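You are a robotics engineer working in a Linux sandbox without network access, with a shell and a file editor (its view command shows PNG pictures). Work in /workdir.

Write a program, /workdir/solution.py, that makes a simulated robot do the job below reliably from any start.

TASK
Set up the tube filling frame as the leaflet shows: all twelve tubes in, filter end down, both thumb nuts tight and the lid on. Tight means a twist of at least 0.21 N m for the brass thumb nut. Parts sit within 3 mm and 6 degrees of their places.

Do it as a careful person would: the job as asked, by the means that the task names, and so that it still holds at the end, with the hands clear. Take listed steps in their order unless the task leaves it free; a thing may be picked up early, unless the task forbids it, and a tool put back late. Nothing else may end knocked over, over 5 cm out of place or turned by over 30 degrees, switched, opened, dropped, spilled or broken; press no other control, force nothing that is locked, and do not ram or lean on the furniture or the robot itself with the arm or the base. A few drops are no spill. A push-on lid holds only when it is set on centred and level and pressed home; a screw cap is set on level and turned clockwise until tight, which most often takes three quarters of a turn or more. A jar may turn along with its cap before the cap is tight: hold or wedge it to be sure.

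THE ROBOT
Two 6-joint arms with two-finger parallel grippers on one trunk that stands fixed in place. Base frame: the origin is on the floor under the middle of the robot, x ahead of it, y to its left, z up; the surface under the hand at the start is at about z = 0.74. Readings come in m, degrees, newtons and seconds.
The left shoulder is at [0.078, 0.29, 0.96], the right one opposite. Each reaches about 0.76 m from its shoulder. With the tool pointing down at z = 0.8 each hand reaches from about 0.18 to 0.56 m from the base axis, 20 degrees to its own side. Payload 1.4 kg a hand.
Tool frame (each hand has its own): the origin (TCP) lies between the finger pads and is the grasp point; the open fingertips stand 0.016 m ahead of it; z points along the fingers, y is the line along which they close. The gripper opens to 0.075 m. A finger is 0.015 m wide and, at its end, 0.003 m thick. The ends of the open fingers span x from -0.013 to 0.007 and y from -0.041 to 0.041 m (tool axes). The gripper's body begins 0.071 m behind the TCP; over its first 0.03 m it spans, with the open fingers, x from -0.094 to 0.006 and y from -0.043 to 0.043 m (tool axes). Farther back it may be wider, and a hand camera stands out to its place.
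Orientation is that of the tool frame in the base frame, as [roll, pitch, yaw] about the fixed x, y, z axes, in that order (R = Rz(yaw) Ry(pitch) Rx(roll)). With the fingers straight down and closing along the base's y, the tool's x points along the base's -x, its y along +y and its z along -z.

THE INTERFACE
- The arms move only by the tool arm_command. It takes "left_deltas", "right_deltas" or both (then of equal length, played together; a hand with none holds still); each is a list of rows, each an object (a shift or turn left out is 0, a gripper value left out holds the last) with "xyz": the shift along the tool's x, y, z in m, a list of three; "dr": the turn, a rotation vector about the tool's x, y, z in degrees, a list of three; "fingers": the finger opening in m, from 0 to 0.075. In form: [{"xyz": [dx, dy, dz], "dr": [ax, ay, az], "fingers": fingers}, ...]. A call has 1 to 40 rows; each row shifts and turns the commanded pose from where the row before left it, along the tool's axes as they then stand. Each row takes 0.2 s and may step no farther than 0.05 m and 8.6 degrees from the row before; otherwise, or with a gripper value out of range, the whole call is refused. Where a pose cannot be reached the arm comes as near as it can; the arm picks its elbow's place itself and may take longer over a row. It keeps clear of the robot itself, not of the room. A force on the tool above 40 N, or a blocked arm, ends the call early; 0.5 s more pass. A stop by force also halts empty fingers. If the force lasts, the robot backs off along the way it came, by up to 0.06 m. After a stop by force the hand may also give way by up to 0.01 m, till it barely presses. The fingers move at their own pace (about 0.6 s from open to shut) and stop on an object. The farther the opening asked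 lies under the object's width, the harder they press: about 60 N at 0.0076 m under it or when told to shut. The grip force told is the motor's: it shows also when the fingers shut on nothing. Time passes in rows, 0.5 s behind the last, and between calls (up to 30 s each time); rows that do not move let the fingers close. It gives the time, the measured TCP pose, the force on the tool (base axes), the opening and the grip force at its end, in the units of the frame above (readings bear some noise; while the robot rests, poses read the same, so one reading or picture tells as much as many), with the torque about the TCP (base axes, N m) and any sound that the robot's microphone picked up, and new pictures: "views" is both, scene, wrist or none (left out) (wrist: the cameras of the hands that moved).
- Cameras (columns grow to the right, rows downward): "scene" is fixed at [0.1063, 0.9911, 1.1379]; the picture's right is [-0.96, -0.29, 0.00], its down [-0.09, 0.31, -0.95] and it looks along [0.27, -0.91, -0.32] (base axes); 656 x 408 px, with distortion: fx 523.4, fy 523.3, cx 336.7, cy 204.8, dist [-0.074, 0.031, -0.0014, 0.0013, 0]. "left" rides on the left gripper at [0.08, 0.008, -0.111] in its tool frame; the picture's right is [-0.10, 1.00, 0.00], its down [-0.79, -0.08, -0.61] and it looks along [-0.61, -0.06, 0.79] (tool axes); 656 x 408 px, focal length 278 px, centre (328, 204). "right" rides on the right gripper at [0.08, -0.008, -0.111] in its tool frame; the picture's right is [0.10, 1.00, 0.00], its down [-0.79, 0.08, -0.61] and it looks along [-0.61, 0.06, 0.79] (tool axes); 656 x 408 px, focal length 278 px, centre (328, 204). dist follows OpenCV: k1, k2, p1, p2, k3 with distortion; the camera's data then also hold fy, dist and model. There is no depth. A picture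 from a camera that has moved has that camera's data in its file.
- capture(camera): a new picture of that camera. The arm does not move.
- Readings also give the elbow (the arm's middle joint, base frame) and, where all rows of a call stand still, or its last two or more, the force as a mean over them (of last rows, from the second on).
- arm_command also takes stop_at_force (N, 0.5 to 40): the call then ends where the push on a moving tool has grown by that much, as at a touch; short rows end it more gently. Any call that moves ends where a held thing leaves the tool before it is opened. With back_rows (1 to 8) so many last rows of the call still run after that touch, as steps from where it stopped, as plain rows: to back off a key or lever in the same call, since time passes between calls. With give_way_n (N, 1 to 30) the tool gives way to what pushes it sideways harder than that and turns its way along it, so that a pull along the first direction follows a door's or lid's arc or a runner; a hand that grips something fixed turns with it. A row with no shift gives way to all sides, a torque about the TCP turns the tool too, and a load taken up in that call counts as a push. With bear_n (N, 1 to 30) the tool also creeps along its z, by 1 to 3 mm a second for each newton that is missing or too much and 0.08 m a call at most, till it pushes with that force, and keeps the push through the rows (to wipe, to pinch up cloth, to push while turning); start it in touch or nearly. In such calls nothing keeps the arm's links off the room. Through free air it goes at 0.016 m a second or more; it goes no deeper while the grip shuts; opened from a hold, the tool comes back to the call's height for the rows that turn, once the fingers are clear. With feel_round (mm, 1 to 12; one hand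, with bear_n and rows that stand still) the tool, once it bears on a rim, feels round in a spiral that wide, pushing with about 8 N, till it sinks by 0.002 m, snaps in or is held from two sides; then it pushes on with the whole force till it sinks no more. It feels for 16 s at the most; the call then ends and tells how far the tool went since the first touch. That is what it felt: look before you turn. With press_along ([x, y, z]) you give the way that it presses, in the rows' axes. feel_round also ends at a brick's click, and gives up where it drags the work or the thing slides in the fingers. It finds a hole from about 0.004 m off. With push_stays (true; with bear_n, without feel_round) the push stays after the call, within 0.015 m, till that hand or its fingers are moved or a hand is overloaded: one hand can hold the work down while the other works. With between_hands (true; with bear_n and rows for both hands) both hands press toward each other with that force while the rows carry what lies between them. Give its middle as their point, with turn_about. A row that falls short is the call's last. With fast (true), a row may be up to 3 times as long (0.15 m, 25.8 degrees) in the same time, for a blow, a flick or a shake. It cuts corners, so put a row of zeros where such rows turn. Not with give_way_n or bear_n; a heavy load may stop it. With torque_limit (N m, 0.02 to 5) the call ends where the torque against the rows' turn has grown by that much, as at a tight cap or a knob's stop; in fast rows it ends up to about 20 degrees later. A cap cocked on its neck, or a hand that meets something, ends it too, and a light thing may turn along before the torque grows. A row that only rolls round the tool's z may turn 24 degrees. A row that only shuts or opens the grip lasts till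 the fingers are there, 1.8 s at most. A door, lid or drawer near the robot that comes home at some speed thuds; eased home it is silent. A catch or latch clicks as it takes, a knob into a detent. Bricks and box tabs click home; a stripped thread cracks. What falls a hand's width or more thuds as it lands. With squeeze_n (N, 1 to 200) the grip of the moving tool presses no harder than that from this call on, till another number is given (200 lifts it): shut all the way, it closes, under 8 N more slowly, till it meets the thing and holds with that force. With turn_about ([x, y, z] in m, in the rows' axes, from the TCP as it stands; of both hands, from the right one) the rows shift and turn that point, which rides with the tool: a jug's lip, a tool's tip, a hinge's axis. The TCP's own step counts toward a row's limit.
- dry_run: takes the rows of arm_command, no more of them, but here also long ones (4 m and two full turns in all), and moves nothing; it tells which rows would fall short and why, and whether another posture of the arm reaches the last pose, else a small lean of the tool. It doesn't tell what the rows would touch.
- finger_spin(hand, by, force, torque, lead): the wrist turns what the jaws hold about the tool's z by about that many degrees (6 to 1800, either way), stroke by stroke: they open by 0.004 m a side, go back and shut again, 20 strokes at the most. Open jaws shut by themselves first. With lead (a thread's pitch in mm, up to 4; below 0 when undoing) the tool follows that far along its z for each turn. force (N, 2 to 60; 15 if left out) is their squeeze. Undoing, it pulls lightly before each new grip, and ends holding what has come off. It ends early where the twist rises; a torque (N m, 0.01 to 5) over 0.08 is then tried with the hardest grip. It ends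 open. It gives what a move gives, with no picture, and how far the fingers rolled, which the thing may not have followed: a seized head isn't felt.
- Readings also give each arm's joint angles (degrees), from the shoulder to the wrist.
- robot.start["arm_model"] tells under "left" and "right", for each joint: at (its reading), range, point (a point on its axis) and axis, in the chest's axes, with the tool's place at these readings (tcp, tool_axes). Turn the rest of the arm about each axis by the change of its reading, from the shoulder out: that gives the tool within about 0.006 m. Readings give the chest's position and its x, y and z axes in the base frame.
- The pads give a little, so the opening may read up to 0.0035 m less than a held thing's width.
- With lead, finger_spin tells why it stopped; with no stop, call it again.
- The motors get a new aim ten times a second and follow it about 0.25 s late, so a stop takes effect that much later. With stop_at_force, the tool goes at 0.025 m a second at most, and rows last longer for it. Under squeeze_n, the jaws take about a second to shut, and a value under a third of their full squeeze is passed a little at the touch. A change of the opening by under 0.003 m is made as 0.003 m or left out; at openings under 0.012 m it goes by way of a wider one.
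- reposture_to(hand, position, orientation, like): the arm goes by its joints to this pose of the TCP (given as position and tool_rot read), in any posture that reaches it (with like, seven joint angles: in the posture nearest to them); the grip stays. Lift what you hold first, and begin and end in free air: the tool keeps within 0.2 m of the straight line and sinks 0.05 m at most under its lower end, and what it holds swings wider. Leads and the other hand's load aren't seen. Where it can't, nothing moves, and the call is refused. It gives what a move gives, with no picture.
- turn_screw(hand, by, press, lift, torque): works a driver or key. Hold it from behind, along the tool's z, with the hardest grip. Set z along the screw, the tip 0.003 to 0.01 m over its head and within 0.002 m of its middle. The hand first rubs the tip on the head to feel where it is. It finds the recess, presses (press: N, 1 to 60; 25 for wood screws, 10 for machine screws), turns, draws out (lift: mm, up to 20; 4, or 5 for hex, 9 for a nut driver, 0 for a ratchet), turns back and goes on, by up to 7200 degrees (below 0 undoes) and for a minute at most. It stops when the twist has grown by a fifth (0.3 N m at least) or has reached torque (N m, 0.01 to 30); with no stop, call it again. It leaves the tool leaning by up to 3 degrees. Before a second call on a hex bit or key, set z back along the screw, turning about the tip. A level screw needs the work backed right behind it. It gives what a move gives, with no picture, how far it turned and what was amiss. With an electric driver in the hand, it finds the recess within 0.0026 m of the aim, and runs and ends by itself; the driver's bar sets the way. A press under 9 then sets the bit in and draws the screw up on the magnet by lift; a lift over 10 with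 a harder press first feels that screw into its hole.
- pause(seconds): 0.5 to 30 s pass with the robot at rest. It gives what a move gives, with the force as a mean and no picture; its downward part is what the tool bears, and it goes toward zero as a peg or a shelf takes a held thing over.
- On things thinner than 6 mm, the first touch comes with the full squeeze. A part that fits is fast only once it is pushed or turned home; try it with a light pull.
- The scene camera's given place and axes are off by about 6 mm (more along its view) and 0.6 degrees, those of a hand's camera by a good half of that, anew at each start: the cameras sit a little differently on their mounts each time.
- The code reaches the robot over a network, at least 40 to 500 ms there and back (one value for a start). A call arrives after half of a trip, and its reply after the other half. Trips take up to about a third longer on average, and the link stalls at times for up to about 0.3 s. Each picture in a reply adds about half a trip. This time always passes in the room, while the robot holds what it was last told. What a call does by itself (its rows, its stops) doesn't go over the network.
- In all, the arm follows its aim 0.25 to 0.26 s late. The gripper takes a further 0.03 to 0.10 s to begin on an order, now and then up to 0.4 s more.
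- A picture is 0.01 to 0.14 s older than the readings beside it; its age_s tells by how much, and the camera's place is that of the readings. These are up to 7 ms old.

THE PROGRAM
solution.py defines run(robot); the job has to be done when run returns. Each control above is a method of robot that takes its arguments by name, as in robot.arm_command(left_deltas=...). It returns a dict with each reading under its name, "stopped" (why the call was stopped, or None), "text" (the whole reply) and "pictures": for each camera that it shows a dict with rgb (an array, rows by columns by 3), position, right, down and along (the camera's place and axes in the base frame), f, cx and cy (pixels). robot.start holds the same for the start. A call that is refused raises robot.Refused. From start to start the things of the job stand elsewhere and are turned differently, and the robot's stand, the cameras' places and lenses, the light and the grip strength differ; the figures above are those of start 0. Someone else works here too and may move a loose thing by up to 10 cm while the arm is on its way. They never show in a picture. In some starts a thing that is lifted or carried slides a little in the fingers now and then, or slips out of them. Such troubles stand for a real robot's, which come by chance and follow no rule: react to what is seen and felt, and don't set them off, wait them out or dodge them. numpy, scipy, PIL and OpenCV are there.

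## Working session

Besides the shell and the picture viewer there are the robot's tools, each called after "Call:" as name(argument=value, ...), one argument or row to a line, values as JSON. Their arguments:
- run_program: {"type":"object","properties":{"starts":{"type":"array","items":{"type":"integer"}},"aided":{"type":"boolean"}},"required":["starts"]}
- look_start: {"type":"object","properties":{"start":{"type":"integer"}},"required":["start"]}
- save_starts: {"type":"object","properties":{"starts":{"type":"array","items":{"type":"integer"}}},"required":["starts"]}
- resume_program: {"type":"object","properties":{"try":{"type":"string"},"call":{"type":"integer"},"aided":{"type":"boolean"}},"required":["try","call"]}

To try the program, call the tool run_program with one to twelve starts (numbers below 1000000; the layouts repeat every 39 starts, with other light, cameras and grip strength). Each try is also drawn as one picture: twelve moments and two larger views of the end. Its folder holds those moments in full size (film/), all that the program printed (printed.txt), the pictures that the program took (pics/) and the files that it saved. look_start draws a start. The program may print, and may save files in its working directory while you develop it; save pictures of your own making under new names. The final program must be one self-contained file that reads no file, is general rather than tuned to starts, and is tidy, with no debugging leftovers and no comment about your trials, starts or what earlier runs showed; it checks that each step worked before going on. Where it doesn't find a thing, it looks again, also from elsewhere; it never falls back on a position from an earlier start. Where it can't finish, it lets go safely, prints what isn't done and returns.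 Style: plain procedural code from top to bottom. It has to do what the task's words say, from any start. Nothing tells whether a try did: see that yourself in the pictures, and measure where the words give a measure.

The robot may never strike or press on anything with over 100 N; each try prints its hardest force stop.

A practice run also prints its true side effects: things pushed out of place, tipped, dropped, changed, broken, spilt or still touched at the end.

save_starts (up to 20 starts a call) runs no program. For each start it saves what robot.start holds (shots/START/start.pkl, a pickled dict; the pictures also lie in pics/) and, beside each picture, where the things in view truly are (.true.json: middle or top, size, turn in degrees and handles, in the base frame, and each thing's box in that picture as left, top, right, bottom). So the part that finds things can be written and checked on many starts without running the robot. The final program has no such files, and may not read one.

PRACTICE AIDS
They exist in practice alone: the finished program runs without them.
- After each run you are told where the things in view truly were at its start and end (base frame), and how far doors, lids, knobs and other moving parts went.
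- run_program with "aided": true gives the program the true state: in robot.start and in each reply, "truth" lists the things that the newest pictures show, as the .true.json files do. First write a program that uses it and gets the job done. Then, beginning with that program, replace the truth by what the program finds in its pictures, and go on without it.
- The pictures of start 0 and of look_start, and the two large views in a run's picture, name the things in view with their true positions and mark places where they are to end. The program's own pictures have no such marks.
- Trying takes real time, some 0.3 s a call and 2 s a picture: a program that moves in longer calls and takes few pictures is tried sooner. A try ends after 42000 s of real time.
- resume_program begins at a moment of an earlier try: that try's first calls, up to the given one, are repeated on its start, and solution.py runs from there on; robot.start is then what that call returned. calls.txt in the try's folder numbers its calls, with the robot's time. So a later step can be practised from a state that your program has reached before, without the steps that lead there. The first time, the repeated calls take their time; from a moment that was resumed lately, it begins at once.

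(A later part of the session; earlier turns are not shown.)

```bash
cd /workdir; cat src/a_core.py
```

```text
"""Set up the tube filling frame: pad, block, twelve tubes, sleeves, tray, thumb nuts and lid.

Lengths are in mm, angles in radians, and z counts from the table top. One Kalman filter holds the errors of both
arms and the poses of all parts; every picture of a hand camera corrects it by the parts' edges.
"""
import itertools

import cv2
import numpy as np
from scipy.spatial.transform import Rotation

DEG = np.pi / 180
TABLE_HEIGHT = 740.0
SIDE = {"left": 1, "right": -1}
OTHER = {"left": "right", "right": "left"}
S = {}

# ---------------------------------------------------------------- rigid motions


def shift(x=0.0, y=0.0, z=0.0):
    x, y, z = np.broadcast_arrays(x, y, z)
    pose = np.tile(np.eye(4), x.shape + (1, 1))
    pose[..., 0, 3], pose[..., 1, 3], pose[..., 2, 3] = x, y, z
    return pose


def turn(axis, angle):
    pose = np.tile(np.eye(4), np.shape(angle) + (1, 1))
    i, j = (axis + 1) % 3, (axis + 2) % 3
    pose[..., i, i] = pose[..., j, j] = np.cos(angle)
    pose[..., j, i], pose[..., i, j] = np.sin(angle), -np.sin(angle)
    return pose


def flat(x, y, yaw=0.0):
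    return shift(x, y) @ turn(2, yaw)


def inverse(pose):
    result = pose.copy()
    result[..., :3, :3] = np.swapaxes(pose[..., :3, :3], -1, -2)
    result[..., :3, 3] = -(pose[..., None, :3, 3] @ pose[..., :3, :3])[..., 0, :]
    return result


def apply(pose, points):
    points = np.asarray(points, float)
    if points.ndim == 1:
        return pose[..., :3, :3] @ points + pose[..., :3, 3]
    return points @ np.swapaxes(pose[..., :3, :3], -1, -2) + pose[..., None, :3, 3]


def to_pose(step):
    pose = shift(*step[3:])
    pose[:3, :3] = cv2.Rodrigues(np.array(step[:3], float))[0]
    return pose


def to_step(pose):
    return np.r_[Rotation.from_matrix(pose[:3, :3]).as_rotvec(), pose[:3, 3]]


def adjoint(pose):
    matrix = np.zeros((6, 6))
    matrix[:3, :3] = matrix[3:, 3:] = pose[:3, :3]
    matrix[3:, :3] = np.cross(pose[:3, 3], pose[:3, :3].T).T
    return matrix


def length(vectors):
    return np.linalg.norm(vectors, axis=-1)


def unit(vectors):
    return vectors / (length(vectors)[..., None] + 1e-12)


def heading(pose):
    return np.arctan2(pose[..., 1, 0], pose[..., 0, 0])


def wrap(angle, period=2 * np.pi):
    return (angle + period / 2) % period - period / 2


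def spread(turns, shifts):
    """Six standard deviations from degrees and mm."""
    return np.r_[np.broadcast_to(turns, 3) * DEG, np.broadcast_to(shifts, 3)]


# ---------------------------------------------------------------- arms

SHOULDER = {hand: shift(60, 300 * side, 220) for hand, side in SIDE.items()}
LINKS = (shift(), shift(20), shift(0, 0, 264), shift(-60, 0, 245), shift(0, 0, 74), shift())
AXES = (2, 1, 1, 1, 0, 2)
WRIST_TO_TCP = shift(44, 0, 166.3)
JOINT_LOW = np.array([-125, -80, -90, -84, -84, -113]) * DEG
# near the straight arm a degree of the elbow gives little reach, so there it counts for less room
ELBOW_ROOM = np.array([(-60, 14, 22, 31.5, 52, 165), (-120, -5.5, -4, 0, 16, 129)]) * DEG
JOINT_HIGH = np.array([125, 112, 165, 84, 84, 113]) * DEG
LINK_MASSES = [(1, (0, 0, 130), 1.4), (2, (-50, 0, 120), 1.0), (3, (20, 0, 50), 0.45), (4, (0, 0, 30), 0.4),
               (5, (5, 0, 80), 0.65)]
OFFSET, SAG, STAND, MOUNT, PLAY = (slice(i, i + 6) for i in range(0, 30, 6))
ARM_SLOT = {"left": slice(0, 30), "right": slice(30, 60)}
PLAY_SPREAD = np.array([0.08, 0.07, 0.07, 0.14, 0.14, 0.22]) * DEG
ARM_MEAN = np.r_[np.array([0, 0.3, 0, 0, 0, 0, 0, 0.04, 0.04, 0.65, 0.9, 0.3, 0, -0.85, 0]) * DEG, np.zeros(15)]
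ARM_SPREAD = np.r_[np.array([1, 0.6, 0.8, 3, 2, 3, 0.01, 0.04, 0.04, 0.3, 0.4, 0.3]) * DEG,
                   spread(0.3, (8, 5, 3)), spread(0.35, 4), PLAY_SPREAD]


def link_frames(hand, joints):
    frames, pose = [], SHOULDER[hand]
    for i in range(6):
        pose = pose @ LINKS[i] @ turn(AXES[i], joints[..., i])
        frames.append(pose)
    return frames + [pose @ WRIST_TO_TCP]


def ideal_joints(hand, pose):
    """Joint angles of a faultless arm for tool poses. Out of reach, the elbow's angle falls on below its range."""
    wrist = inverse(SHOULDER[hand]) @ pose @ inverse(WRIST_TO_TCP)
    azimuth = np.arctan2(wrist[..., 1, 3], wrist[..., 0, 3])
    local = turn(2, -azimuth) @ wrist
    pitch = np.arctan2(local[..., 0, 2], local[..., 2, 2]) % (2 * np.pi)
    out, up = local[..., 0, 3] - 20 - 74 * np.sin(pitch), local[..., 2, 3] - 74 * np.cos(pitch)
    upper, fore = 264, np.hypot(60, 245)
    cosine = (out ** 2 + up ** 2 - upper ** 2 - fore ** 2) / (2 * upper * fore)
    bend = np.arccos(cosine.clip(-1, 1))
    shoulder = np.arctan2(out, up) - np.arctan2(fore * np.sin(bend), upper + fore * np.cos(bend))
    elbow = bend + np.arctan2(60, 245) - np.maximum(cosine - 1, 0)
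    return np.stack([azimuth, shoulder, elbow, pitch - shoulder - elbow, -np.arcsin(local[..., 1, 2].clip(-1, 1)),
                     np.arctan2(local[..., 1, 0], local[..., 1, 1])], -1)


def gravity_torques(hand, joints, masses):
    frames, torques = link_frames(hand, joints), np.zeros(6)
    origins, axes = np.array(frames)[:6, :3, 3], np.array(frames)[range(6), :3, AXES]
    for link, point, mass in masses:
        levers = apply(frames[link], point) - origins
        torques[:link + 1] += 0.00981 * mass * (levers[:, 0] * axes[:, 1] - levers[:, 1] * axes[:, 0])[:link + 1]
    return torques


def loads(hand):
    return [(6, S["pose"][name][:3, 3], MASS[kind(name)]) for name in children(hand)]


def weight_torques(hand, joints):
    return gravity_torques(hand, joints, LINK_MASSES + loads(hand))


def stand_error(hand):
    return SHOULDER[hand] @ to_pose(S["arms"][ARM_SLOT[hand]][STAND]) @ inverse(SHOULDER[hand])


def true_tool(hand, joints):
    """The tool's true pose at these joint readings, and how it depends on the filter's state."""
    errors, torques, stand = S["arms"][ARM_SLOT[hand]], weight_torques(hand, joints), stand_error(hand)
    frames = [stand @ f for f in link_frames(hand, joints + errors[OFFSET] + errors[SAG] * torques + errors[PLAY])]
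    axes = np.array([frames[i][:3, AXES[i]] for i in range(6)])
    twists = np.c_[axes, np.cross([f[:3, 3] for f in frames[:6]], axes)].T
    jacobian = np.zeros((6, len(S["cov"])))
    jacobian[:, ARM_SLOT[hand]] = np.c_[twists, twists * torques, adjoint(SHOULDER[hand]), np.zeros((6, 6)), twists]
    return frames[6], jacobian


def true_camera(view):
    hand = view["hand"]
    pose, jacobian = true_tool(hand, view["joints"])
    pose = pose @ S["mount"][hand] @ to_pose(S["arms"][ARM_SLOT[hand]][MOUNT])
    jacobian[:, ARM_SLOT[hand]][:, MOUNT] = adjoint(pose)
    return pose, jacobian


def tool(hand):
    return true_tool(hand, S["joints"][hand])[0]


def true_joints(hand, poses):
    return ideal_joints(hand, inverse(stand_error(hand)) @ poses)


def joint_room(hand, angles):
    """How far true joint angles lie inside their limits."""
    readings = angles - S["arms"][ARM_SLOT[hand]][OFFSET]
    room = np.minimum(readings - JOINT_LOW, JOINT_HIGH - readings).min(-1)
    return np.minimum(room, np.interp(angles[..., 2], *ELBOW_ROOM))


def readings_at(hand, angles):
    errors = S["arms"][ARM_SLOT[hand]]
    joints = angles - errors[OFFSET] - errors[PLAY]
    return joints - errors[SAG] * weight_torques(hand, joints)


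def joints_for(hand, pose):
    """The joint readings at which the tool truly has this pose."""
    return readings_at(hand, true_joints(hand, pose))


# ---------------------------------------------------------------- parts

WOOD, BLUE, RED, BRASS, YELLOW, CORK, PALE, PAPER, BLACK, LIGHT, ANY = range(11)
POSTS = (-112, 112)
POST_TOP = 151
BLOCK_HOLES = [(28 * i - 70, y) for i in range(6) for y in (-14, 14)]
RACK_HOLES = [(32 * i - 80, y) for i in range(6) for y in (-18, 18)]
# form, colour, x, y, half length or radius, half width, bottom and top; a plate shows only the outline of its top,
# and a rim only the long sides of that
SOLIDS = {
    "base": [("box", BLUE, 0, 0, 134.7, 39.4, 0.8, 14.5)] + [("rod", ANY, x, 0, 4, 4, 15, 149.6) for x in POSTS],
    "pad": [("box", RED, 0, 0, 128, 28, 0.5, 8)],
    "block": [("box", PALE, 0, 0, 128, 28, 0.6, 30)],
    "rack": [("box", ANY, 0, 0, 100, 37, 0, 29.5)],
    "tube": [("rod", PAPER, 0, 0, 3.92, 3.92, 30, 100), ("rod", CORK, 0, 0, 3.92, 3.92, 0, 30)],
    "sleeve": [("rod", BLACK, 0, 0, 11, 11, 0.3, 71)],
    "tray": [("plate", PALE, 0, 0, 128, 28, 0, 9), ("rim", PALE, 0, 0, 88, 28, 9, 23.5)],
    "nut": [("rod", BRASS, 0, 0, 14.25, 14.25, 16, 27), ("rod", BRASS, 0, 0, 9, 9, 0, 16)],
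    "lid": [("plate", YELLOW, 0, 0, 88, 28, 0, 10), ("rod", BLACK, 0, 0, 9.9, 9.9, 10, 29.3)],
}
# x, y, radius and height of the holes' mouths
HOLES = {
    "pad": [(x, 0, 4.6, 7.5) for x in POSTS],
    "block": [(x, 0, 4.4, 29) for x in POSTS] + [(x, y, 4.3, 28.9) for x, y in BLOCK_HOLES],
    "sleeve": [(0, 0, 4.6, 71)],
    "tray": [(x, 0, 4.2, 9) for x in POSTS],
    "nut": [(0, 0, 4.5, 27)],
}
MASS = {"base": 0, "pad": 0.13, "block": 0.45, "tube": 0, "sleeve": 0.03, "tray": 0.35, "nut": 0.06, "lid": 0.06}
TUBES = [f"tube {i + 1}" for i in range(12)]
SLEEVES, NUTS = ["sleeve 1", "sleeve 2"], ["nut 1", "nut 2"]
PARTS = ["base", "pad", "lid", "block", "tray", "rack"] + NUTS + SLEEVES + TUBES
PART_SLOT = {name: slice(60 + 6 * i, 66 + 6 * i) for i, name in enumerate(PARTS)}
LONG_PARTS = ("pad", "block", "tray")


def kind(name):
    return name.split()[0]


def children(parent):
    return [name for name, holder in S["parent"].items() if holder == parent]


def family(name):
    return [name] + [member for child in children(name) for member in family(child)]


def where(name):
    """A part's pose in the room. Each pose is kept relative to what carries the part."""
    if name is None:
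        return np.eye(4)
    if name in SIDE:
        return tool(name)
    return where(S["parent"][name]) @ S["pose"][name]


def where_with_jacobian(name):
    if name is None:
        return np.eye(4), np.zeros((6, len(S["cov"])))
    if name in SIDE:
        return true_tool(name, S["joints"][name])
    pose, jacobian = where_with_jacobian(S["parent"][name])
    pose = pose @ S["pose"][name]
    jacobian[:, PART_SLOT[name]] = adjoint(pose)
    return pose, jacobian


def loosen(name, deviations, frame=None):
    """Add doubt to a part's pose, given about the axes of a frame in the room (by default level, at the part)."""
    pose = where(name)
    if frame is None:
        frame = flat(pose[0, 3], pose[1, 3], heading(pose)) @ shift(0, 0, pose[2, 3])
    factor = adjoint(inverse(pose) @ frame) * deviations
    S["cov"][PART_SLOT[name], PART_SLOT[name]] += factor @ factor.T


def set_pose(name, parent, pose, deviations, frame=None):
    S["parent"][name], S["pose"][name] = parent, inverse(where(parent)) @ pose
    S["cov"][PART_SLOT[name]] = S["cov"][:, PART_SLOT[name]] = 0
    loosen(name, deviations, frame)


def on_table(degrees, distance):
    return spread((0.05, 0.05, degrees), (distance, distance, 0.2))


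def correct(change):
    S["arms"] += change[:60]
    for name in S["pose"]:
        S["pose"][name] = S["pose"][name] @ to_pose(change[PART_SLOT[name]])


def age_filter(hand, travel, amount=1):
    """The play in the joints changes when the arm moves."""
    keep = np.exp(-travel / (12 * DEG))
    slot = np.arange(60)[ARM_SLOT[hand]]
    play, offset = slot[PLAY], slot[OFFSET]
    S["arms"][play] *= keep
    S["cov"][play] *= keep
    S["cov"][:, play] *= keep
    S["cov"][play, play] += (1 - keep ** 2) * (amount * PLAY_SPREAD) ** 2
    S["cov"][offset, offset] += (1 - keep ** 2) * (0.2 * PLAY_SPREAD) ** 2


def note_readings(reply):
    S["reply"] = reply
    for hand in SIDE:
        pose = shift(*(1000 * np.array(reply[hand + "_position"]) - (0, 0, TABLE_HEIGHT)))
        pose[:3, :3] = Rotation.from_euler("xyz", reply[hand + "_tool_rot"], degrees=True).as_matrix()
        joints = ideal_joints(hand, pose)
        if hand in S["joints"]:
            travel = length(joints - S["joints"][hand])
            age_filter(hand, travel + min(10 * travel, 1.5 * DEG))
        S["joints"][hand], S["opening"][hand] = joints, 1000 * reply[hand + "_opening"]


def begin(robot):
    S.clear()
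    S.update(robot=robot, arms=np.tile(ARM_MEAN, 2), parent={}, pose={}, joints={}, opening={}, mount={}, fits={},
             cov=np.diag(np.r_[ARM_SPREAD, ARM_SPREAD, np.zeros(6 * len(PARTS))] ** 2),
             wood={hand: np.array([0.19, 0.29, 5.0]) for hand in SIDE})
    note_readings(robot.start)
    S.update(aim=dict(S["joints"]), slack={hand: np.zeros(6) for hand in SIDE}, inland=None, doubted=set(), last={},
             bias={hand: np.zeros(6) for hand in SIDE}, random=np.random.default_rng(0))
    for hand in SIDE:
        picture = robot.start["pictures"][hand]
        camera = shift(*(1000 * np.array(picture["position"]) - (0, 0, TABLE_HEIGHT)))
        camera[:3, :3] = Rotation.from_matrix(np.array([picture[k] for k in ("right", "down", "along")]).T).as_matrix()
        S["mount"][hand] = inverse(link_frames(hand, S["joints"][hand])[6]) @ camera
```

```bash
cd /workdir; cat src/b_see.py
```

```text
# ---------------------------------------------------------------- shapes of the hand and the arm

# z, front edge, back edge and thickness of a finger
FINGER = np.array([(16, 7, -5, 1.4), (-12, 8, -32, 5.9), (-20, 8, -40, 8.7), (-38, 8, -60, 16.2), (-52, 8, -94, 21.9),
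                   (-64, 8, -94, 25)])
# opposite corners of the body, its motor, the wrist, the camera's stalk and the camera
HAND_BOXES = (((-96, -45, -85), (6, 45, -62)), ((-94, -22, -107), (-73, 22, -85)), ((-73, -29, -150), (-15, 29, -85)),
              ((-15, -18, -130), (76, 18, -114)), ((76, -20, -132), (100, 20, -108)))
# link, centre and radius of balls that cover the arm up to the wrist
ARM_BALLS = ([(1, (0, 0, z), 50) for z in (90, 180, 264)] + [(2, (-60, 0, z), 42) for z in (20, 75, 130, 185)]
             + [(3, (0, 0, 0), 42), (3, (0, 0, 74), 38), (3, (-40, 0, 74), 36), (3, (-70, 0, 74), 36)])


def corners(low, high):
    return np.array(list(itertools.product(*zip(low, high))), float)


def hand_pieces(opening):
    """The corners of the hand's convex pieces in the tool frame."""
    pieces = [corners(*box) for box in HAND_BOXES]
    for side, i in itertools.product((-1, 1), range(len(FINGER) - 1)):
        pieces.append(np.array([(x, side * (opening / 2 + y), z) for z, front, back, thickness in FINGER[i:i + 2]
                                for x in (front, back) for y in (0, thickness)]))
    return np.array(pieces)


def arm_balls(hand, angles):
    frames = link_frames(hand, angles)
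    return np.stack([apply(frames[link], centre) for link, centre, _ in ARM_BALLS], -2)


# ---------------------------------------------------------------- pictures


def ramp(values, low, high):
    return np.clip((values - low) / (high - low), 0, 1)


def colour_maps(hand, rgb):
    """How well each pixel fits each colour, judged against the wood of the table."""
    logs = np.log(cv2.GaussianBlur(rgb, (0, 0), 0.7) + 8)
    tones = np.stack([logs[..., 0] - logs[..., 1], logs[..., 1] - logs[..., 2], logs[..., 1]], -1)
    few = tones[::3, ::3].reshape(-1, 3)
    for window in (0.11, 0.07, 0.05):
        wood = (abs(few[:, :2] - S["wood"][hand][:2]).max(1) < window) & (few[:, 2] > 4.2)
        if wood.mean() > 0.03:
            S["wood"][hand] = np.median(few[wood], 0)
    red, yellow, light = np.moveaxis(tones - S["wood"][hand].astype(np.float32), -1, 0)
    blue, cold = ramp(-yellow, 0.38, 0.5), ramp(-red - yellow, 0.16, 0.34)
    glare = ramp(yellow - red, 0.04, 0.16) * ramp(light, 0.2, 0.35)
    brass = np.maximum(ramp(yellow, 0.16, 0.42), glare)
    return np.array([ramp(np.hypot(red, 0.75 * yellow), 0.17, 0.09) * ramp(light, -1.0, -0.7), blue,
                     ramp(red - yellow, 0.25, 0.55), brass, brass * ramp(light, -0.3, 0.05),
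                     ramp(red + yellow, 0.1, 0.5), cold * (1 - blue) * ramp(light, -0.65, -0.3),
                     cold * (1 - blue) * ramp(light, -0.9, -0.5),
                     ramp(-light, 0.3, 0.7) * (1 - blue) * ramp(red, 0.25, 0.1), ramp(light, -1.2, 0.8),
                     np.zeros_like(red)], np.float32)


def project(view, points):
    """Pixels of points given in the camera's frame."""
    return view["focal"] * points[..., :2] / np.maximum(points[..., 2:], 5) + view["centre"]


def robot_mask(view):
    """The pixels that the robot hides, and the picture's border."""
    mask = np.ones(view["rgb"].shape[:2], np.uint8)
    mask[4:-4, 4:-4] = 0
    to_camera = inverse(true_camera(view)[0])
    for hand in SIDE:
        pieces = apply(to_camera @ tool(hand), hand_pieces(S["opening"][hand]))
        for piece in pieces[pieces[..., 2].min(1) > 15]:
            outline = cv2.convexHull(project(view, piece).round().astype(np.int32))
            cv2.fillConvexPoly(mask, outline, 1)
            cv2.polylines(mask, [outline], True, 1, 7)
    other = OTHER[view["hand"]]
    for centre, (_, _, radius) in zip(apply(to_camera, arm_balls(other, S["joints"][other])), ARM_BALLS):
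        if centre[2] > 2 * radius:
            cv2.circle(mask, project(view, centre).astype(int), int(view["focal"] * radius / centre[2]), 1, -1)
    return mask > 0


def make_view(hand, picture):
    rgb = picture["rgb"].astype(np.float32)
    view = dict(hand=hand, joints=S["joints"][hand], rgb=rgb, maps=colour_maps(hand, rgb), focal=picture["f"],
                centre=np.array([picture["cx"], picture["cy"]]) - 0.5)
    view["mask"] = robot_mask(view)
    note_camera(view)
    return view


def note_camera(view):
    view["camera"], view["play"] = true_camera(view)[0], S["arms"][ARM_SLOT[view["hand"]]][PLAY].copy()


def pixel_index(view, pixels):
    rows, columns = view["mask"].shape
    return (pixels[..., 1] + 0.5).astype(int).clip(0, rows - 1), (pixels[..., 0] + 0.5).astype(int).clip(0, columns - 1)


def edge_table(part):
    """Rows of point, tangent, the two faces' normals, outward direction, colour, solid, edge number and spacing."""
    rows, up, number = [], np.array([0.0, 0, 1]), itertools.count()

    def add(points, tangent, first, second, outward, colour, solid):
        columns = [np.broadcast_to(v, points.shape) for v in (points, tangent, first, second, outward)]
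        tail = (colour, solid, next(number), length(points[1] - points[0]))
        rows.append(np.c_[np.hstack(columns), np.tile(tail, (len(points), 1))])

    def circle(count):
        angles = np.arange(count) * 2 * np.pi / count
        return np.c_[np.cos(angles), np.sin(angles), np.zeros(count)]

    for solid, (form, colour, x, y, half_x, half_y, bottom, top) in enumerate(SOLIDS[part]):
        centre, half = np.array([x, y, (bottom + top) / 2]), np.array([half_x, half_y, (top - bottom) / 2])
        if form == "rod":
            rim = circle(28 if half_x > 6 else 16)
            for end in (up, -up):
                add(centre + (rim + end) * half, np.cross(up, rim), end, rim, end + rim, colour, solid)
            continue
        for axis, a, b in itertools.product(range(3), (-1, 1), (-1, 1)):
            along, first, second = np.eye(3)[axis], a * np.eye(3)[(axis + 1) % 3], b * np.eye(3)[(axis + 2) % 3]
            count = int(half[axis] / 2.8)
            if count > 1 and (form == "box" or (first + second)[2] > 0) and (form != "rim" or axis == 0):
                steps = (np.arange(count)[:, None] + 0.5) * 2 / count - 1
                faces = (first, second, first + second) if form == "box" else (up, 0, first + second - up)
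                add(centre + (first + second + steps * along) * half, along, *faces, colour, solid)
    for x, y, radius, z in HOLES.get(part, ()):
        add((x, y, z) + radius * circle(16), np.cross(up, circle(16)), up, 0, -circle(16), LIGHT, 0)
    return np.vstack(rows)


def face_table(part):
    """Ten planes round each solid, a little wider than it is."""
    angles = np.arange(8) * np.pi / 4
    normals = np.r_[np.c_[np.cos(angles), np.sin(angles), np.zeros(8)], [(0, 0, 1), (0, 0, -1)]]
    offsets = []
    for form, _, x, y, half_x, half_y, bottom, top in SOLIDS[part]:
        width = np.full(8, half_x) if form == "rod" else abs(normals[:8, :2]) @ (half_x, half_y)
        offsets.append(np.r_[width + 1.2 + normals[:8, :2] @ (x, y), top, -bottom])
    return normals, np.array(offsets)


EDGES = {part: edge_table(part) for part in SOLIDS}
FACES = {part: face_table(part) for part in SOLIDS}


def occluders(camera):
    """The faces of all solids in the camera's frame, and whose they are."""
    normals, offsets, owners = [np.zeros((0, 10, 3))], [np.zeros((0, 10))], []
    for name in S["pose"]:
        pose = inverse(camera) @ where(name)
        turned, distances = FACES[kind(name)][0] @ pose[:3, :3].T, FACES[kind(name)][1]
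        normals.append(np.broadcast_to(turned, distances.shape + (3,)))
        offsets.append(distances + turned @ pose[:3, 3])
        owners += [10 * PARTS.index(name) + solid for solid in range(len(distances))]
    return np.concatenate(normals), np.concatenate(offsets), np.array(owners, int)


def hidden(blockers, points, owners):
    normals, offsets, others = blockers
    slopes = normals @ points.T
    crossings = offsets[..., None] / np.where(abs(slopes) < 1e-9, 1e-9, slopes)
    enter = np.where(slopes < 0, crossings, 0).max(1)
    leave = np.where(slopes > 0, crossings, np.inf).min(1)
    return ((enter < leave) & (enter < 1 - 1.5 / length(points)) & (others[:, None] != owners)).any(0)


def edge_rows(name, eye):
    """The rows of the edge table that show from a point, and the flanks of round solids; for a hand, its fingers."""
    if name in SIDE:
        zs = np.arange(10.0, -50, -1.5)
        ys = S["opening"][name] / 2 + np.interp(-zs, -FINGER[:, 0], FINGER[:, 3])
        return np.array([(8, side * y, z, 0, side * rise, -1.5, *[0, side, 0] * 3, BLACK, 0, side * (9 - z // 20), 1.5)
                         for y, z, rise in zip(ys, zs, np.gradient(ys)) for side in (-1, 1)])
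    table = EDGES[kind(name)].copy()
    if name == "pad" and S["parent"][name] in SIDE:
        table[:, 1] *= S["opening"][S["parent"][name]] / 56
    rays = unit(eye - table[:, :3])
    rows = [table[((rays * table[:, 6:9]).sum(1) > 0.08) != ((rays * table[:, 9:12]).sum(1) > 0.08)]]
    for solid, (form, colour, x, y, radius, _, bottom, top) in enumerate(SOLIDS[kind(name)]):
        offset = eye[:2] - (x, y)
        if form == "rod" and length(offset) > radius + 25:
            zs = np.arange(bottom + 3, top - 1, 4)
            for side in (-1, 1):
                angle = np.arctan2(offset[1], offset[0]) + side * np.arccos(radius / length(offset))
                out = (np.cos(angle), np.sin(angle), 0)
                row = np.tile((x + radius * out[0], y + radius * out[1], 0, 0, 0, 1, *out * 3, colour, solid,
                               40 + 2 * solid + (side > 0), 0), (len(zs), 1))
                row[:, 2], row[:, 18] = zs, 4 * np.cos(np.arctan2(eye[2] - zs, length(offset)))
                rows.append(row)
    return np.vstack(rows)


def outline(view, name, pose, blockers):
    """The visible edge points of a part whose pose is given in the camera's frame."""
    eye = inverse(pose)[:3, 3]
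    table = edge_rows(name, eye)
    points = apply(pose, table[:, :3])
    if name not in SIDE:
        seen = (points[:, 2] > 45) & ~view["mask"][pixel_index(view, project(view, points))]
        seen[seen] = ~hidden(blockers, points[seen], 10 * PARTS.index(name) + table[seen, 16])
        table, points = table[seen], points[seen]
    planes = np.cross(table[:, 3:6], table[:, :3] - eye)
    planes *= np.sign((planes * table[:, 12:15]).sum(1))[:, None]
    normals = planes @ pose[:2, :3].T
    scale = view["focal"] / points[:, 2]
    slopes = planes * (scale / (length(normals) + 1e-9))[:, None]
    return dict(local=table[:, :3], points=points, pixels=project(view, points), normals=unit(normals), scale=scale,
                slopes=np.c_[np.cross(table[:, :3], slopes), slopes], colour=table[:, 15].astype(int),
                edge=table[:, 17].astype(int), weight=np.minimum(1, table[:, 18] * scale / 3))


def sample(image, pixels):
    pixels = pixels.astype(np.float32)
    return cv2.remap(image, pixels[..., 0], pixels[..., 1], cv2.INTER_CUBIC, borderMode=cv2.BORDER_REPLICATE)


def find_edges(view, line, reach):
    """How far along its normal each edge point has a step from its colour, and whether it has one."""
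    steps = np.arange(-reach - 2, reach + 2.01, 0.5)
    pixels = line["pixels"][:, None] + steps[:, None] * line["normals"][:, None]
    along = line["normals"][:, None, ::-1] * (-0.8, 0.8)
    profile = np.mean([sample(view["rgb"], pixels + k * along) for k in (-1, 0, 1)], 0).clip(0, 255)
    linear = (profile / 255) ** 2.2
    slope = length(linear[:, 4:-2] - linear[:, 2:-4])
    contrast = length(profile[:, 6:-2] - profile[:, 2:-6])
    colour = view["maps"][(line["colour"][:, None], *pixel_index(view, pixels))]
    fall = np.where(line["colour"][:, None] == ANY, 0.3, colour[:, :-8] - colour[:, 8:])
    fall = np.maximum(fall, 0.15 * colour[:, :-8] * (line["colour"][:, None] == PAPER))
    peak = (slope[:, 1:-1] >= slope[:, 2:]) & (slope[:, 1:-1] > slope[:, :-2]) & (contrast > 10) & (fall > 0.05)
    score = peak * np.minimum(contrast, 60) * np.minimum(fall, 0.5) * np.exp(-(steps[4:-4] / reach) ** 2)
    rows, best = np.arange(len(score)), score.argmax(1)
    before, middle, after = (slope[rows, best + k] for k in range(3))
    offsets = steps[4:-4][best] + 0.25 * (before - after) / np.minimum(before - 2 * middle + after, -1e-9)
    found = score.max(1) > 0
    return np.where(found, offsets, 0), found


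def relative(view, name):
    """A part's pose in the camera's frame, and how that depends on the filter's state."""
    camera, camera_jacobian = true_camera(view)
    pose, jacobian = where_with_jacobian(name)
    return inverse(camera) @ pose, adjoint(inverse(pose)) @ (jacobian - camera_jacobian)


def coarse_step(view, lines, pose, covariance):
    """The likely shift of a part that lays its outlines best on its colours."""
    line = {key: np.concatenate([each[key] for each in lines]) for key in ("points", "normals", "colour")}
    chosen = np.flatnonzero(line["colour"] != ANY)
    chosen = chosen[::max(1, len(chosen) // 110)]
    if len(chosen) < 6:
        return np.zeros(6)
    points, normals, colour = (line[key][chosen] for key in ("points", "normals", "colour"))
    local = apply(inverse(pose), points)
    motions = np.array([np.cross(axis, local) for axis in np.eye(3)] + [axis + 0 * local for axis in np.eye(3)])
    values, vectors = np.linalg.eigh(covariance)
    factor = vectors * np.sqrt(np.maximum(values, 0))
    motions = (factor.T @ (motions @ pose[:3, :3].T).reshape(6, -1)).astype(np.float32)
    random = np.random.default_rng(0)
    tries = np.r_[np.zeros((1, 6)), random.normal(size=(1500, 6)) * 1.2]
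    for width in (0.5, 0.35, 0.22, 0.14, 0.09, 0.05, 0.03):
        pixels = project(view, points + (tries.astype(np.float32) @ motions).reshape(len(tries), -1, 3))
        inside, outside = (view["maps"][(colour, *pixel_index(view, pixels + k * normals))] for k in (-1.6, 1.6))
        score = np.where(colour == LIGHT, 0.3 + 1.5 * (inside - outside), inside * (1 - 0.7 * outside))
        score = np.where(view["mask"][pixel_index(view, pixels)], 0.35, score).mean(1) - 0.004 * (tries ** 2).sum(1)
        best = tries[np.argsort(-score)[:12]]
        tries = np.r_[best, np.repeat(best, 25, 0) + random.normal(size=(300, 6)) * width]
    return factor @ best[0]


def match(view, name, pose, covariance, step, blockers, reaches):
    """Lay a part's edges on those in the picture. Gives its shift, what that tells, and the share that fits."""
    for reach in reaches:
        line = outline(view, name, pose @ to_pose(step), blockers)
        if line["weight"].sum() < 5:
            return step, None, 0.0
        offsets, found = find_edges(view, line, reach)
        found &= (line["colour"] != ANY) | (reach < 5)
        slopes, errors, start = line["slopes"], offsets, step
        members = line["edge"] == np.unique(line["edge"])[:, None]
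        firmness = 1 / (0.2 ** 2 + (0.15 * line["scale"].mean()) ** 2)
        for tolerance in (reach / 2, reach / 3, reach / 4):
            weights = found * line["weight"] / 0.4 ** 2 / (1 + (errors / tolerance) ** 2) ** 2
            sums = (members * weights) @ slopes
            weighted = slopes.T * weights - (sums.T / (members @ weights + firmness)) @ (members * weights)
            information = weighted @ slopes
            step = covariance @ np.linalg.solve(np.eye(6) + information @ covariance,
                                                weighted @ (offsets + slopes @ start))
            errors = offsets - slopes @ (step - start)
    return step, information, fitting_share(line, found & (abs(errors) < 1.0))


def fitting_share(line, fitting):
    """The share of a part's edges that fit; low also where those fail that hold it against one way of sliding."""
    weights = line["weight"] * np.where(line["colour"] == ANY, 0.5, 1)
    slopes = line["slopes"][:, 2:5] * (1 / 80, 1, 1) / line["scale"][:, None]
    kept, whole = (2 * np.eye(3) + (slopes.T * each) @ slopes for each in (weights * fitting, weights))
    return min(weights @ fitting / weights.sum(), 1.6 * np.linalg.eigvals(np.linalg.solve(whole, kept)).real.min())


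def fit(view, name, needed=0.6, search=False):
    """Correct the filter by one part in one picture. Gives the share of its edges that fit, None if it is hidden."""
    camera = true_camera(view)[0]
    pose, jacobian = relative(view, name)
    covariance = jacobian @ S["cov"] @ jacobian.T
    blockers = occluders(camera)
    line = outline(view, name, pose, blockers)
    if line["weight"].sum() < 7:
        return None
    step, reaches = np.zeros(6), (3.5, 2.5, 2)
    if name in SIDE:
        reaches = (18, 12, 7, 4, 2.5)
    elif search or np.percentile(((line["slopes"] @ covariance) * line["slopes"]).sum(1), 80) > 1.6 ** 2:
        lines = [outline(view, each, inverse(camera) @ where(each), blockers) for each in family(name)]
        step, reaches = coarse_step(view, lines, pose, covariance), (6, 5, 4, 3, 2)
        blockers = occluders(camera @ pose @ inverse(pose @ to_pose(step)))
    step, information, share = match(view, name, pose, covariance, step, blockers, reaches)
    precision = np.linalg.inv(covariance + 1e-12 * np.eye(6))
    if share < needed or step @ precision @ step > 40:
        return min(share, needed - 0.01)
    cross = S["cov"] @ jacobian.T
    shrink(cross, covariance, information)
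    goal = pose @ to_pose(step)
    for _ in range(1 if length(step[3:]) < 2 else 3):
        correct(cross @ precision @ to_step(inverse(relative(view, name)[0]) @ goal))
    S["fits"][id(view), name] = (goal, information, precision @ step)
    return share


def shrink(cross, covariance, information):
    S["cov"] -= cross @ np.linalg.solve(np.eye(6) + information @ covariance, information) @ cross.T
    S["cov"] = (S["cov"] + S["cov"].T) / 2


def revisit(view):
    """Give the filter the play that the arm had in an earlier picture."""
    age_filter(view["hand"], np.inf)
    S["arms"][ARM_SLOT[view["hand"]]][PLAY] = view["play"]


def solve_afresh(views, prior, play):
    """Run the filter anew over the fits made so far, about its present estimate, to rid it of early mistakes."""
    S["cov"][:] = 0
    S["cov"][:60, :60] = prior["cov"][:60, :60]
    for name in children(None):
        pose = where(name)
        set_pose(name, None, flat(pose[0, 3], pose[1, 3], heading(pose)), on_table(10, 30))
        for child in children(name):
            loosen(child, spread((0.3, 0.3, 1), 0.3))
    change = np.r_[prior["arms"] - S["arms"], np.zeros(6 * len(PARTS))]
    for view in views:
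        slot = np.arange(60)[ARM_SLOT[view["hand"]]][PLAY]
        S["arms"][slot] = change[slot] = S["cov"][slot] = S["cov"][:, slot] = 0
        S["cov"][slot, slot] = (play * PLAY_SPREAD) ** 2
        for name in PARTS:
            if (id(view), name) in S["fits"]:
                goal, information, pull = S["fits"][id(view), name]
                pose, jacobian = relative(view, name)
                cross = S["cov"] @ jacobian.T
                miss = pull + information @ (to_step(inverse(pose) @ goal) - jacobian @ change)
                change += cross @ np.linalg.solve(np.eye(6) + information @ jacobian @ cross, miss)
                shrink(cross, jacobian @ cross, information)
    correct(change)


def remember():
    return {key: S[key].copy() for key in ("arms", "cov", "pose", "parent", "fits")}


def probes(name, rest):
    """Points on a resting part's colour, and points round it (x, y, outward x and y, near and far height)."""
    _, colour, x, y, half_x, half_y, bottom, top = SOLIDS[kind(name)][0]
    box = apply(rest, corners((x - half_x, y - half_y, bottom), (x + half_x, y + half_y, top)))
    (x, y, _), half, top = box.mean(0), np.ptp(box, axis=0) / 2, box[:, 2].max()
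    xs, ys = (np.linspace(-1, 1, 2 + int(h / 12)) * max(0.62 * h, h - 6) if h > 5 else [0] for h in half[:2])
    inside = [(x + u, y + v, top - 1) for u in xs for v in ys]
    if half[2] > 20:
        inside += [(x, y, z) for z in np.linspace(5, top - 12, 6)]
    around = [(x + u, y + k * (half[1] + 7), 0, k, 0, top) for u in xs for k in (-1, 1)]
    around += [(x + k * (half[0] + 7), y + v, k, 0, 0, top) for v in ys for k in (-1, 1)]
    return colour, np.array(inside), np.array(around)


def tube_probes(places, gaps):
    return (PALE, np.array([(x, y, z) for x, y in places for z in (45, 70, 98)]),
            np.array([(x, y, 0, 0, 60, 60) for x, y in gaps]))


def known_pixels(view, skip):
    """The pixels that the robot or parts other than these hide."""
    mask = view["mask"].astype(np.uint8)
    to_camera = inverse(true_camera(view)[0])
    for name in S["pose"]:
        for _, _, x, y, half_x, half_y, bottom, top in SOLIDS[kind(name)] if name not in skip else ():
            box = corners((x - half_x, y - half_y, bottom), (x + half_x, y + half_y, top))
            box = apply(to_camera @ where(name), box)
            if box[:, 2].min() > 20:
                hull = cv2.convexHull(project(view, box).round().astype(np.int32))
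                cv2.fillConvexPoly(mask, hull, 1)
                cv2.polylines(mask, [hull], True, 1, 2)
    return mask > 0


def colour_score(views, masks, tries, colour, inside, around, wood_share=0.0):
    """How well parts at these places (x, y, yaw) agree with the colours of the pictures."""
    poses, sums = flat(*tries.T).astype(np.float32), np.zeros((4, len(tries)))
    backs = inverse(poses)
    for view, mask in zip(views, masks):
        seen_from = inverse(view["camera"]).astype(np.float32) @ poses
        facing = ((apply(backs, view["camera"][:3, 3])[:, None, :2] - around[:, :2]) * around[:, 2:4]).sum(2) > 0
        ring = np.dstack([np.tile(around[:, :2], (len(tries), 1, 1)), np.where(facing, around[:, 4], around[:, 5])])
        on, off = (pixel_index(view, project(view, apply(seen_from, points))) for points in (inside, ring))
        clear = (1 - view["maps"][colour][off]) * (1 - wood_share + wood_share * view["maps"][WOOD][off])
        weight = np.minimum(1, 400 / length(seen_from[:, :3, 3])) ** 3
        sums += weight * np.array([(view["maps"][colour][on] * ~mask[on]).mean(1), (~mask[on]).mean(1),
                                   (clear * ~mask[off]).mean(1), (~mask[off]).mean(1)])
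    return sums[0] / (sums[1] + 0.4 * np.maximum(1 - sums[1], 0.3)) * (sums[2] + 0.06) / (sums[3] + 0.1)


def candidates(views, name, rest, near, radius):
    """Likely poses of a part on the table by its colour, best first. The rack is known by its tubes."""
    if name == "rack":
        places = np.array([S["pose"][tube][:2, 3] for tube in children(name)])
        pattern = tube_probes(places, [(x, y) for x in (-112, -96, -64, -32, 0, 32, 64, 96, 112) for y in (-18, 18)])
    else:
        pattern = probes(name, rest) + (0.6,)
    masks, spots = [known_pixels(view, family(name)) for view in views], []
    for view, mask in zip(views, masks):
        camera, (rows, columns) = view["camera"], np.nonzero((view["maps"][pattern[0]] > 0.6) & ~mask)
        rays = np.c_[(np.c_[columns, rows] - view["centre"]) / view["focal"], np.ones(len(rows))] @ camera[:3, :3].T
        hits = camera[:2, 3] + rays[:, :2] * (camera[2, 3] - pattern[1][:, 2].mean()) / np.maximum(-rays[:, 2:], 1e-3)
        spots.append(hits[(length(hits - near) < radius) & (length(hits - camera[:2, 3]) < 2.2 * camera[2, 3])])
    spots = np.vstack(spots)
    if S["inland"] is not None:
        spots = spots[S["inland"][cells(spots)] > (0 if name == "rack" else -35)]
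    spots = np.unique((spots / 4).round() @ (1, 1j)) * 4
    if len(spots) < 4:
        return []
    random = np.random.default_rng(0)
    spots = np.c_[spots.real, spots.imag, np.zeros(len(spots))]
    if name == "rack":
        single = tube_probes([(0, 0)], [(-11, 0), (11, 0), (0, -11), (0, 11)])
        spots = spots[np.argsort(-colour_score(views, masks, spots, *single))[:80]]
    tries = spots[random.integers(len(spots), size=8000)] + random.uniform(-np.pi, np.pi, (8000, 1)) * (0, 0, 1)
    if name == "rack":
        tries[:, :2] = (flat(*tries.T) @ shift(*-places[random.integers(len(places), size=8000)].T))[:, :2, 3]
    for width in (12, 8, 5, 3, 2, 1, 0):
        score = colour_score(views, masks, tries, *pattern)
        order, best = np.argsort(-score), []
        while len(order) and len(best) < 8:
            best.append(order[0])
            order = order[length(tries[order, :2] - tries[order[0], :2]) > 25]
        result = [flat(*tries[i]) @ rest for i in best if score[i] > max(0.35, 0.8 * score.max())]
        noise = random.normal(size=(60 * len(best), 3)) * (width, width, width / 70)
        tries = np.r_[tries[best], np.repeat(tries[best], 60, 0) + noise]
    return result[:3]


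def detect(views, name, rest=np.eye(4), near=(520, 50), radius=720):
    """Search pictures for a part that rests on the table, and take it into the filter."""
    best = (0, remember())
    if name == "rack" and name not in S["pose"]:
        set_pose(name, None, flat(-2000, 0), on_table(1, 1))
        for tube, (x, y) in zip(TUBES, RACK_HOLES):
            set_pose(tube, name, where(name) @ shift(x, y, 6), spread((0.3, 0.3, 1), 0.3))
    prepared = remember()
    for pose in candidates(views, name, rest, near, radius):
        set_pose(name, None, pose, on_table(3, 6))
        nearest = sorted(views, key=lambda view: length(view["camera"][:3, 3] - pose[:3, 3]))
        shares = []
        for view in nearest:
            if len(views) > 1:
                revisit(view)
            shares += [fit(view, member, 0.45 if member == "rack" else 0.62) for member in family(name)]
        share = np.mean([each for each in shares if each is not None] or [0])
        if share > max(best[0], 0.78 if len(views) == 1 and name != "rack" else 0.55):
            best = (share, remember())
        S.update({key: value.copy() for key, value in prepared.items()})
    S.update(best[1])
    return best[0]
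```

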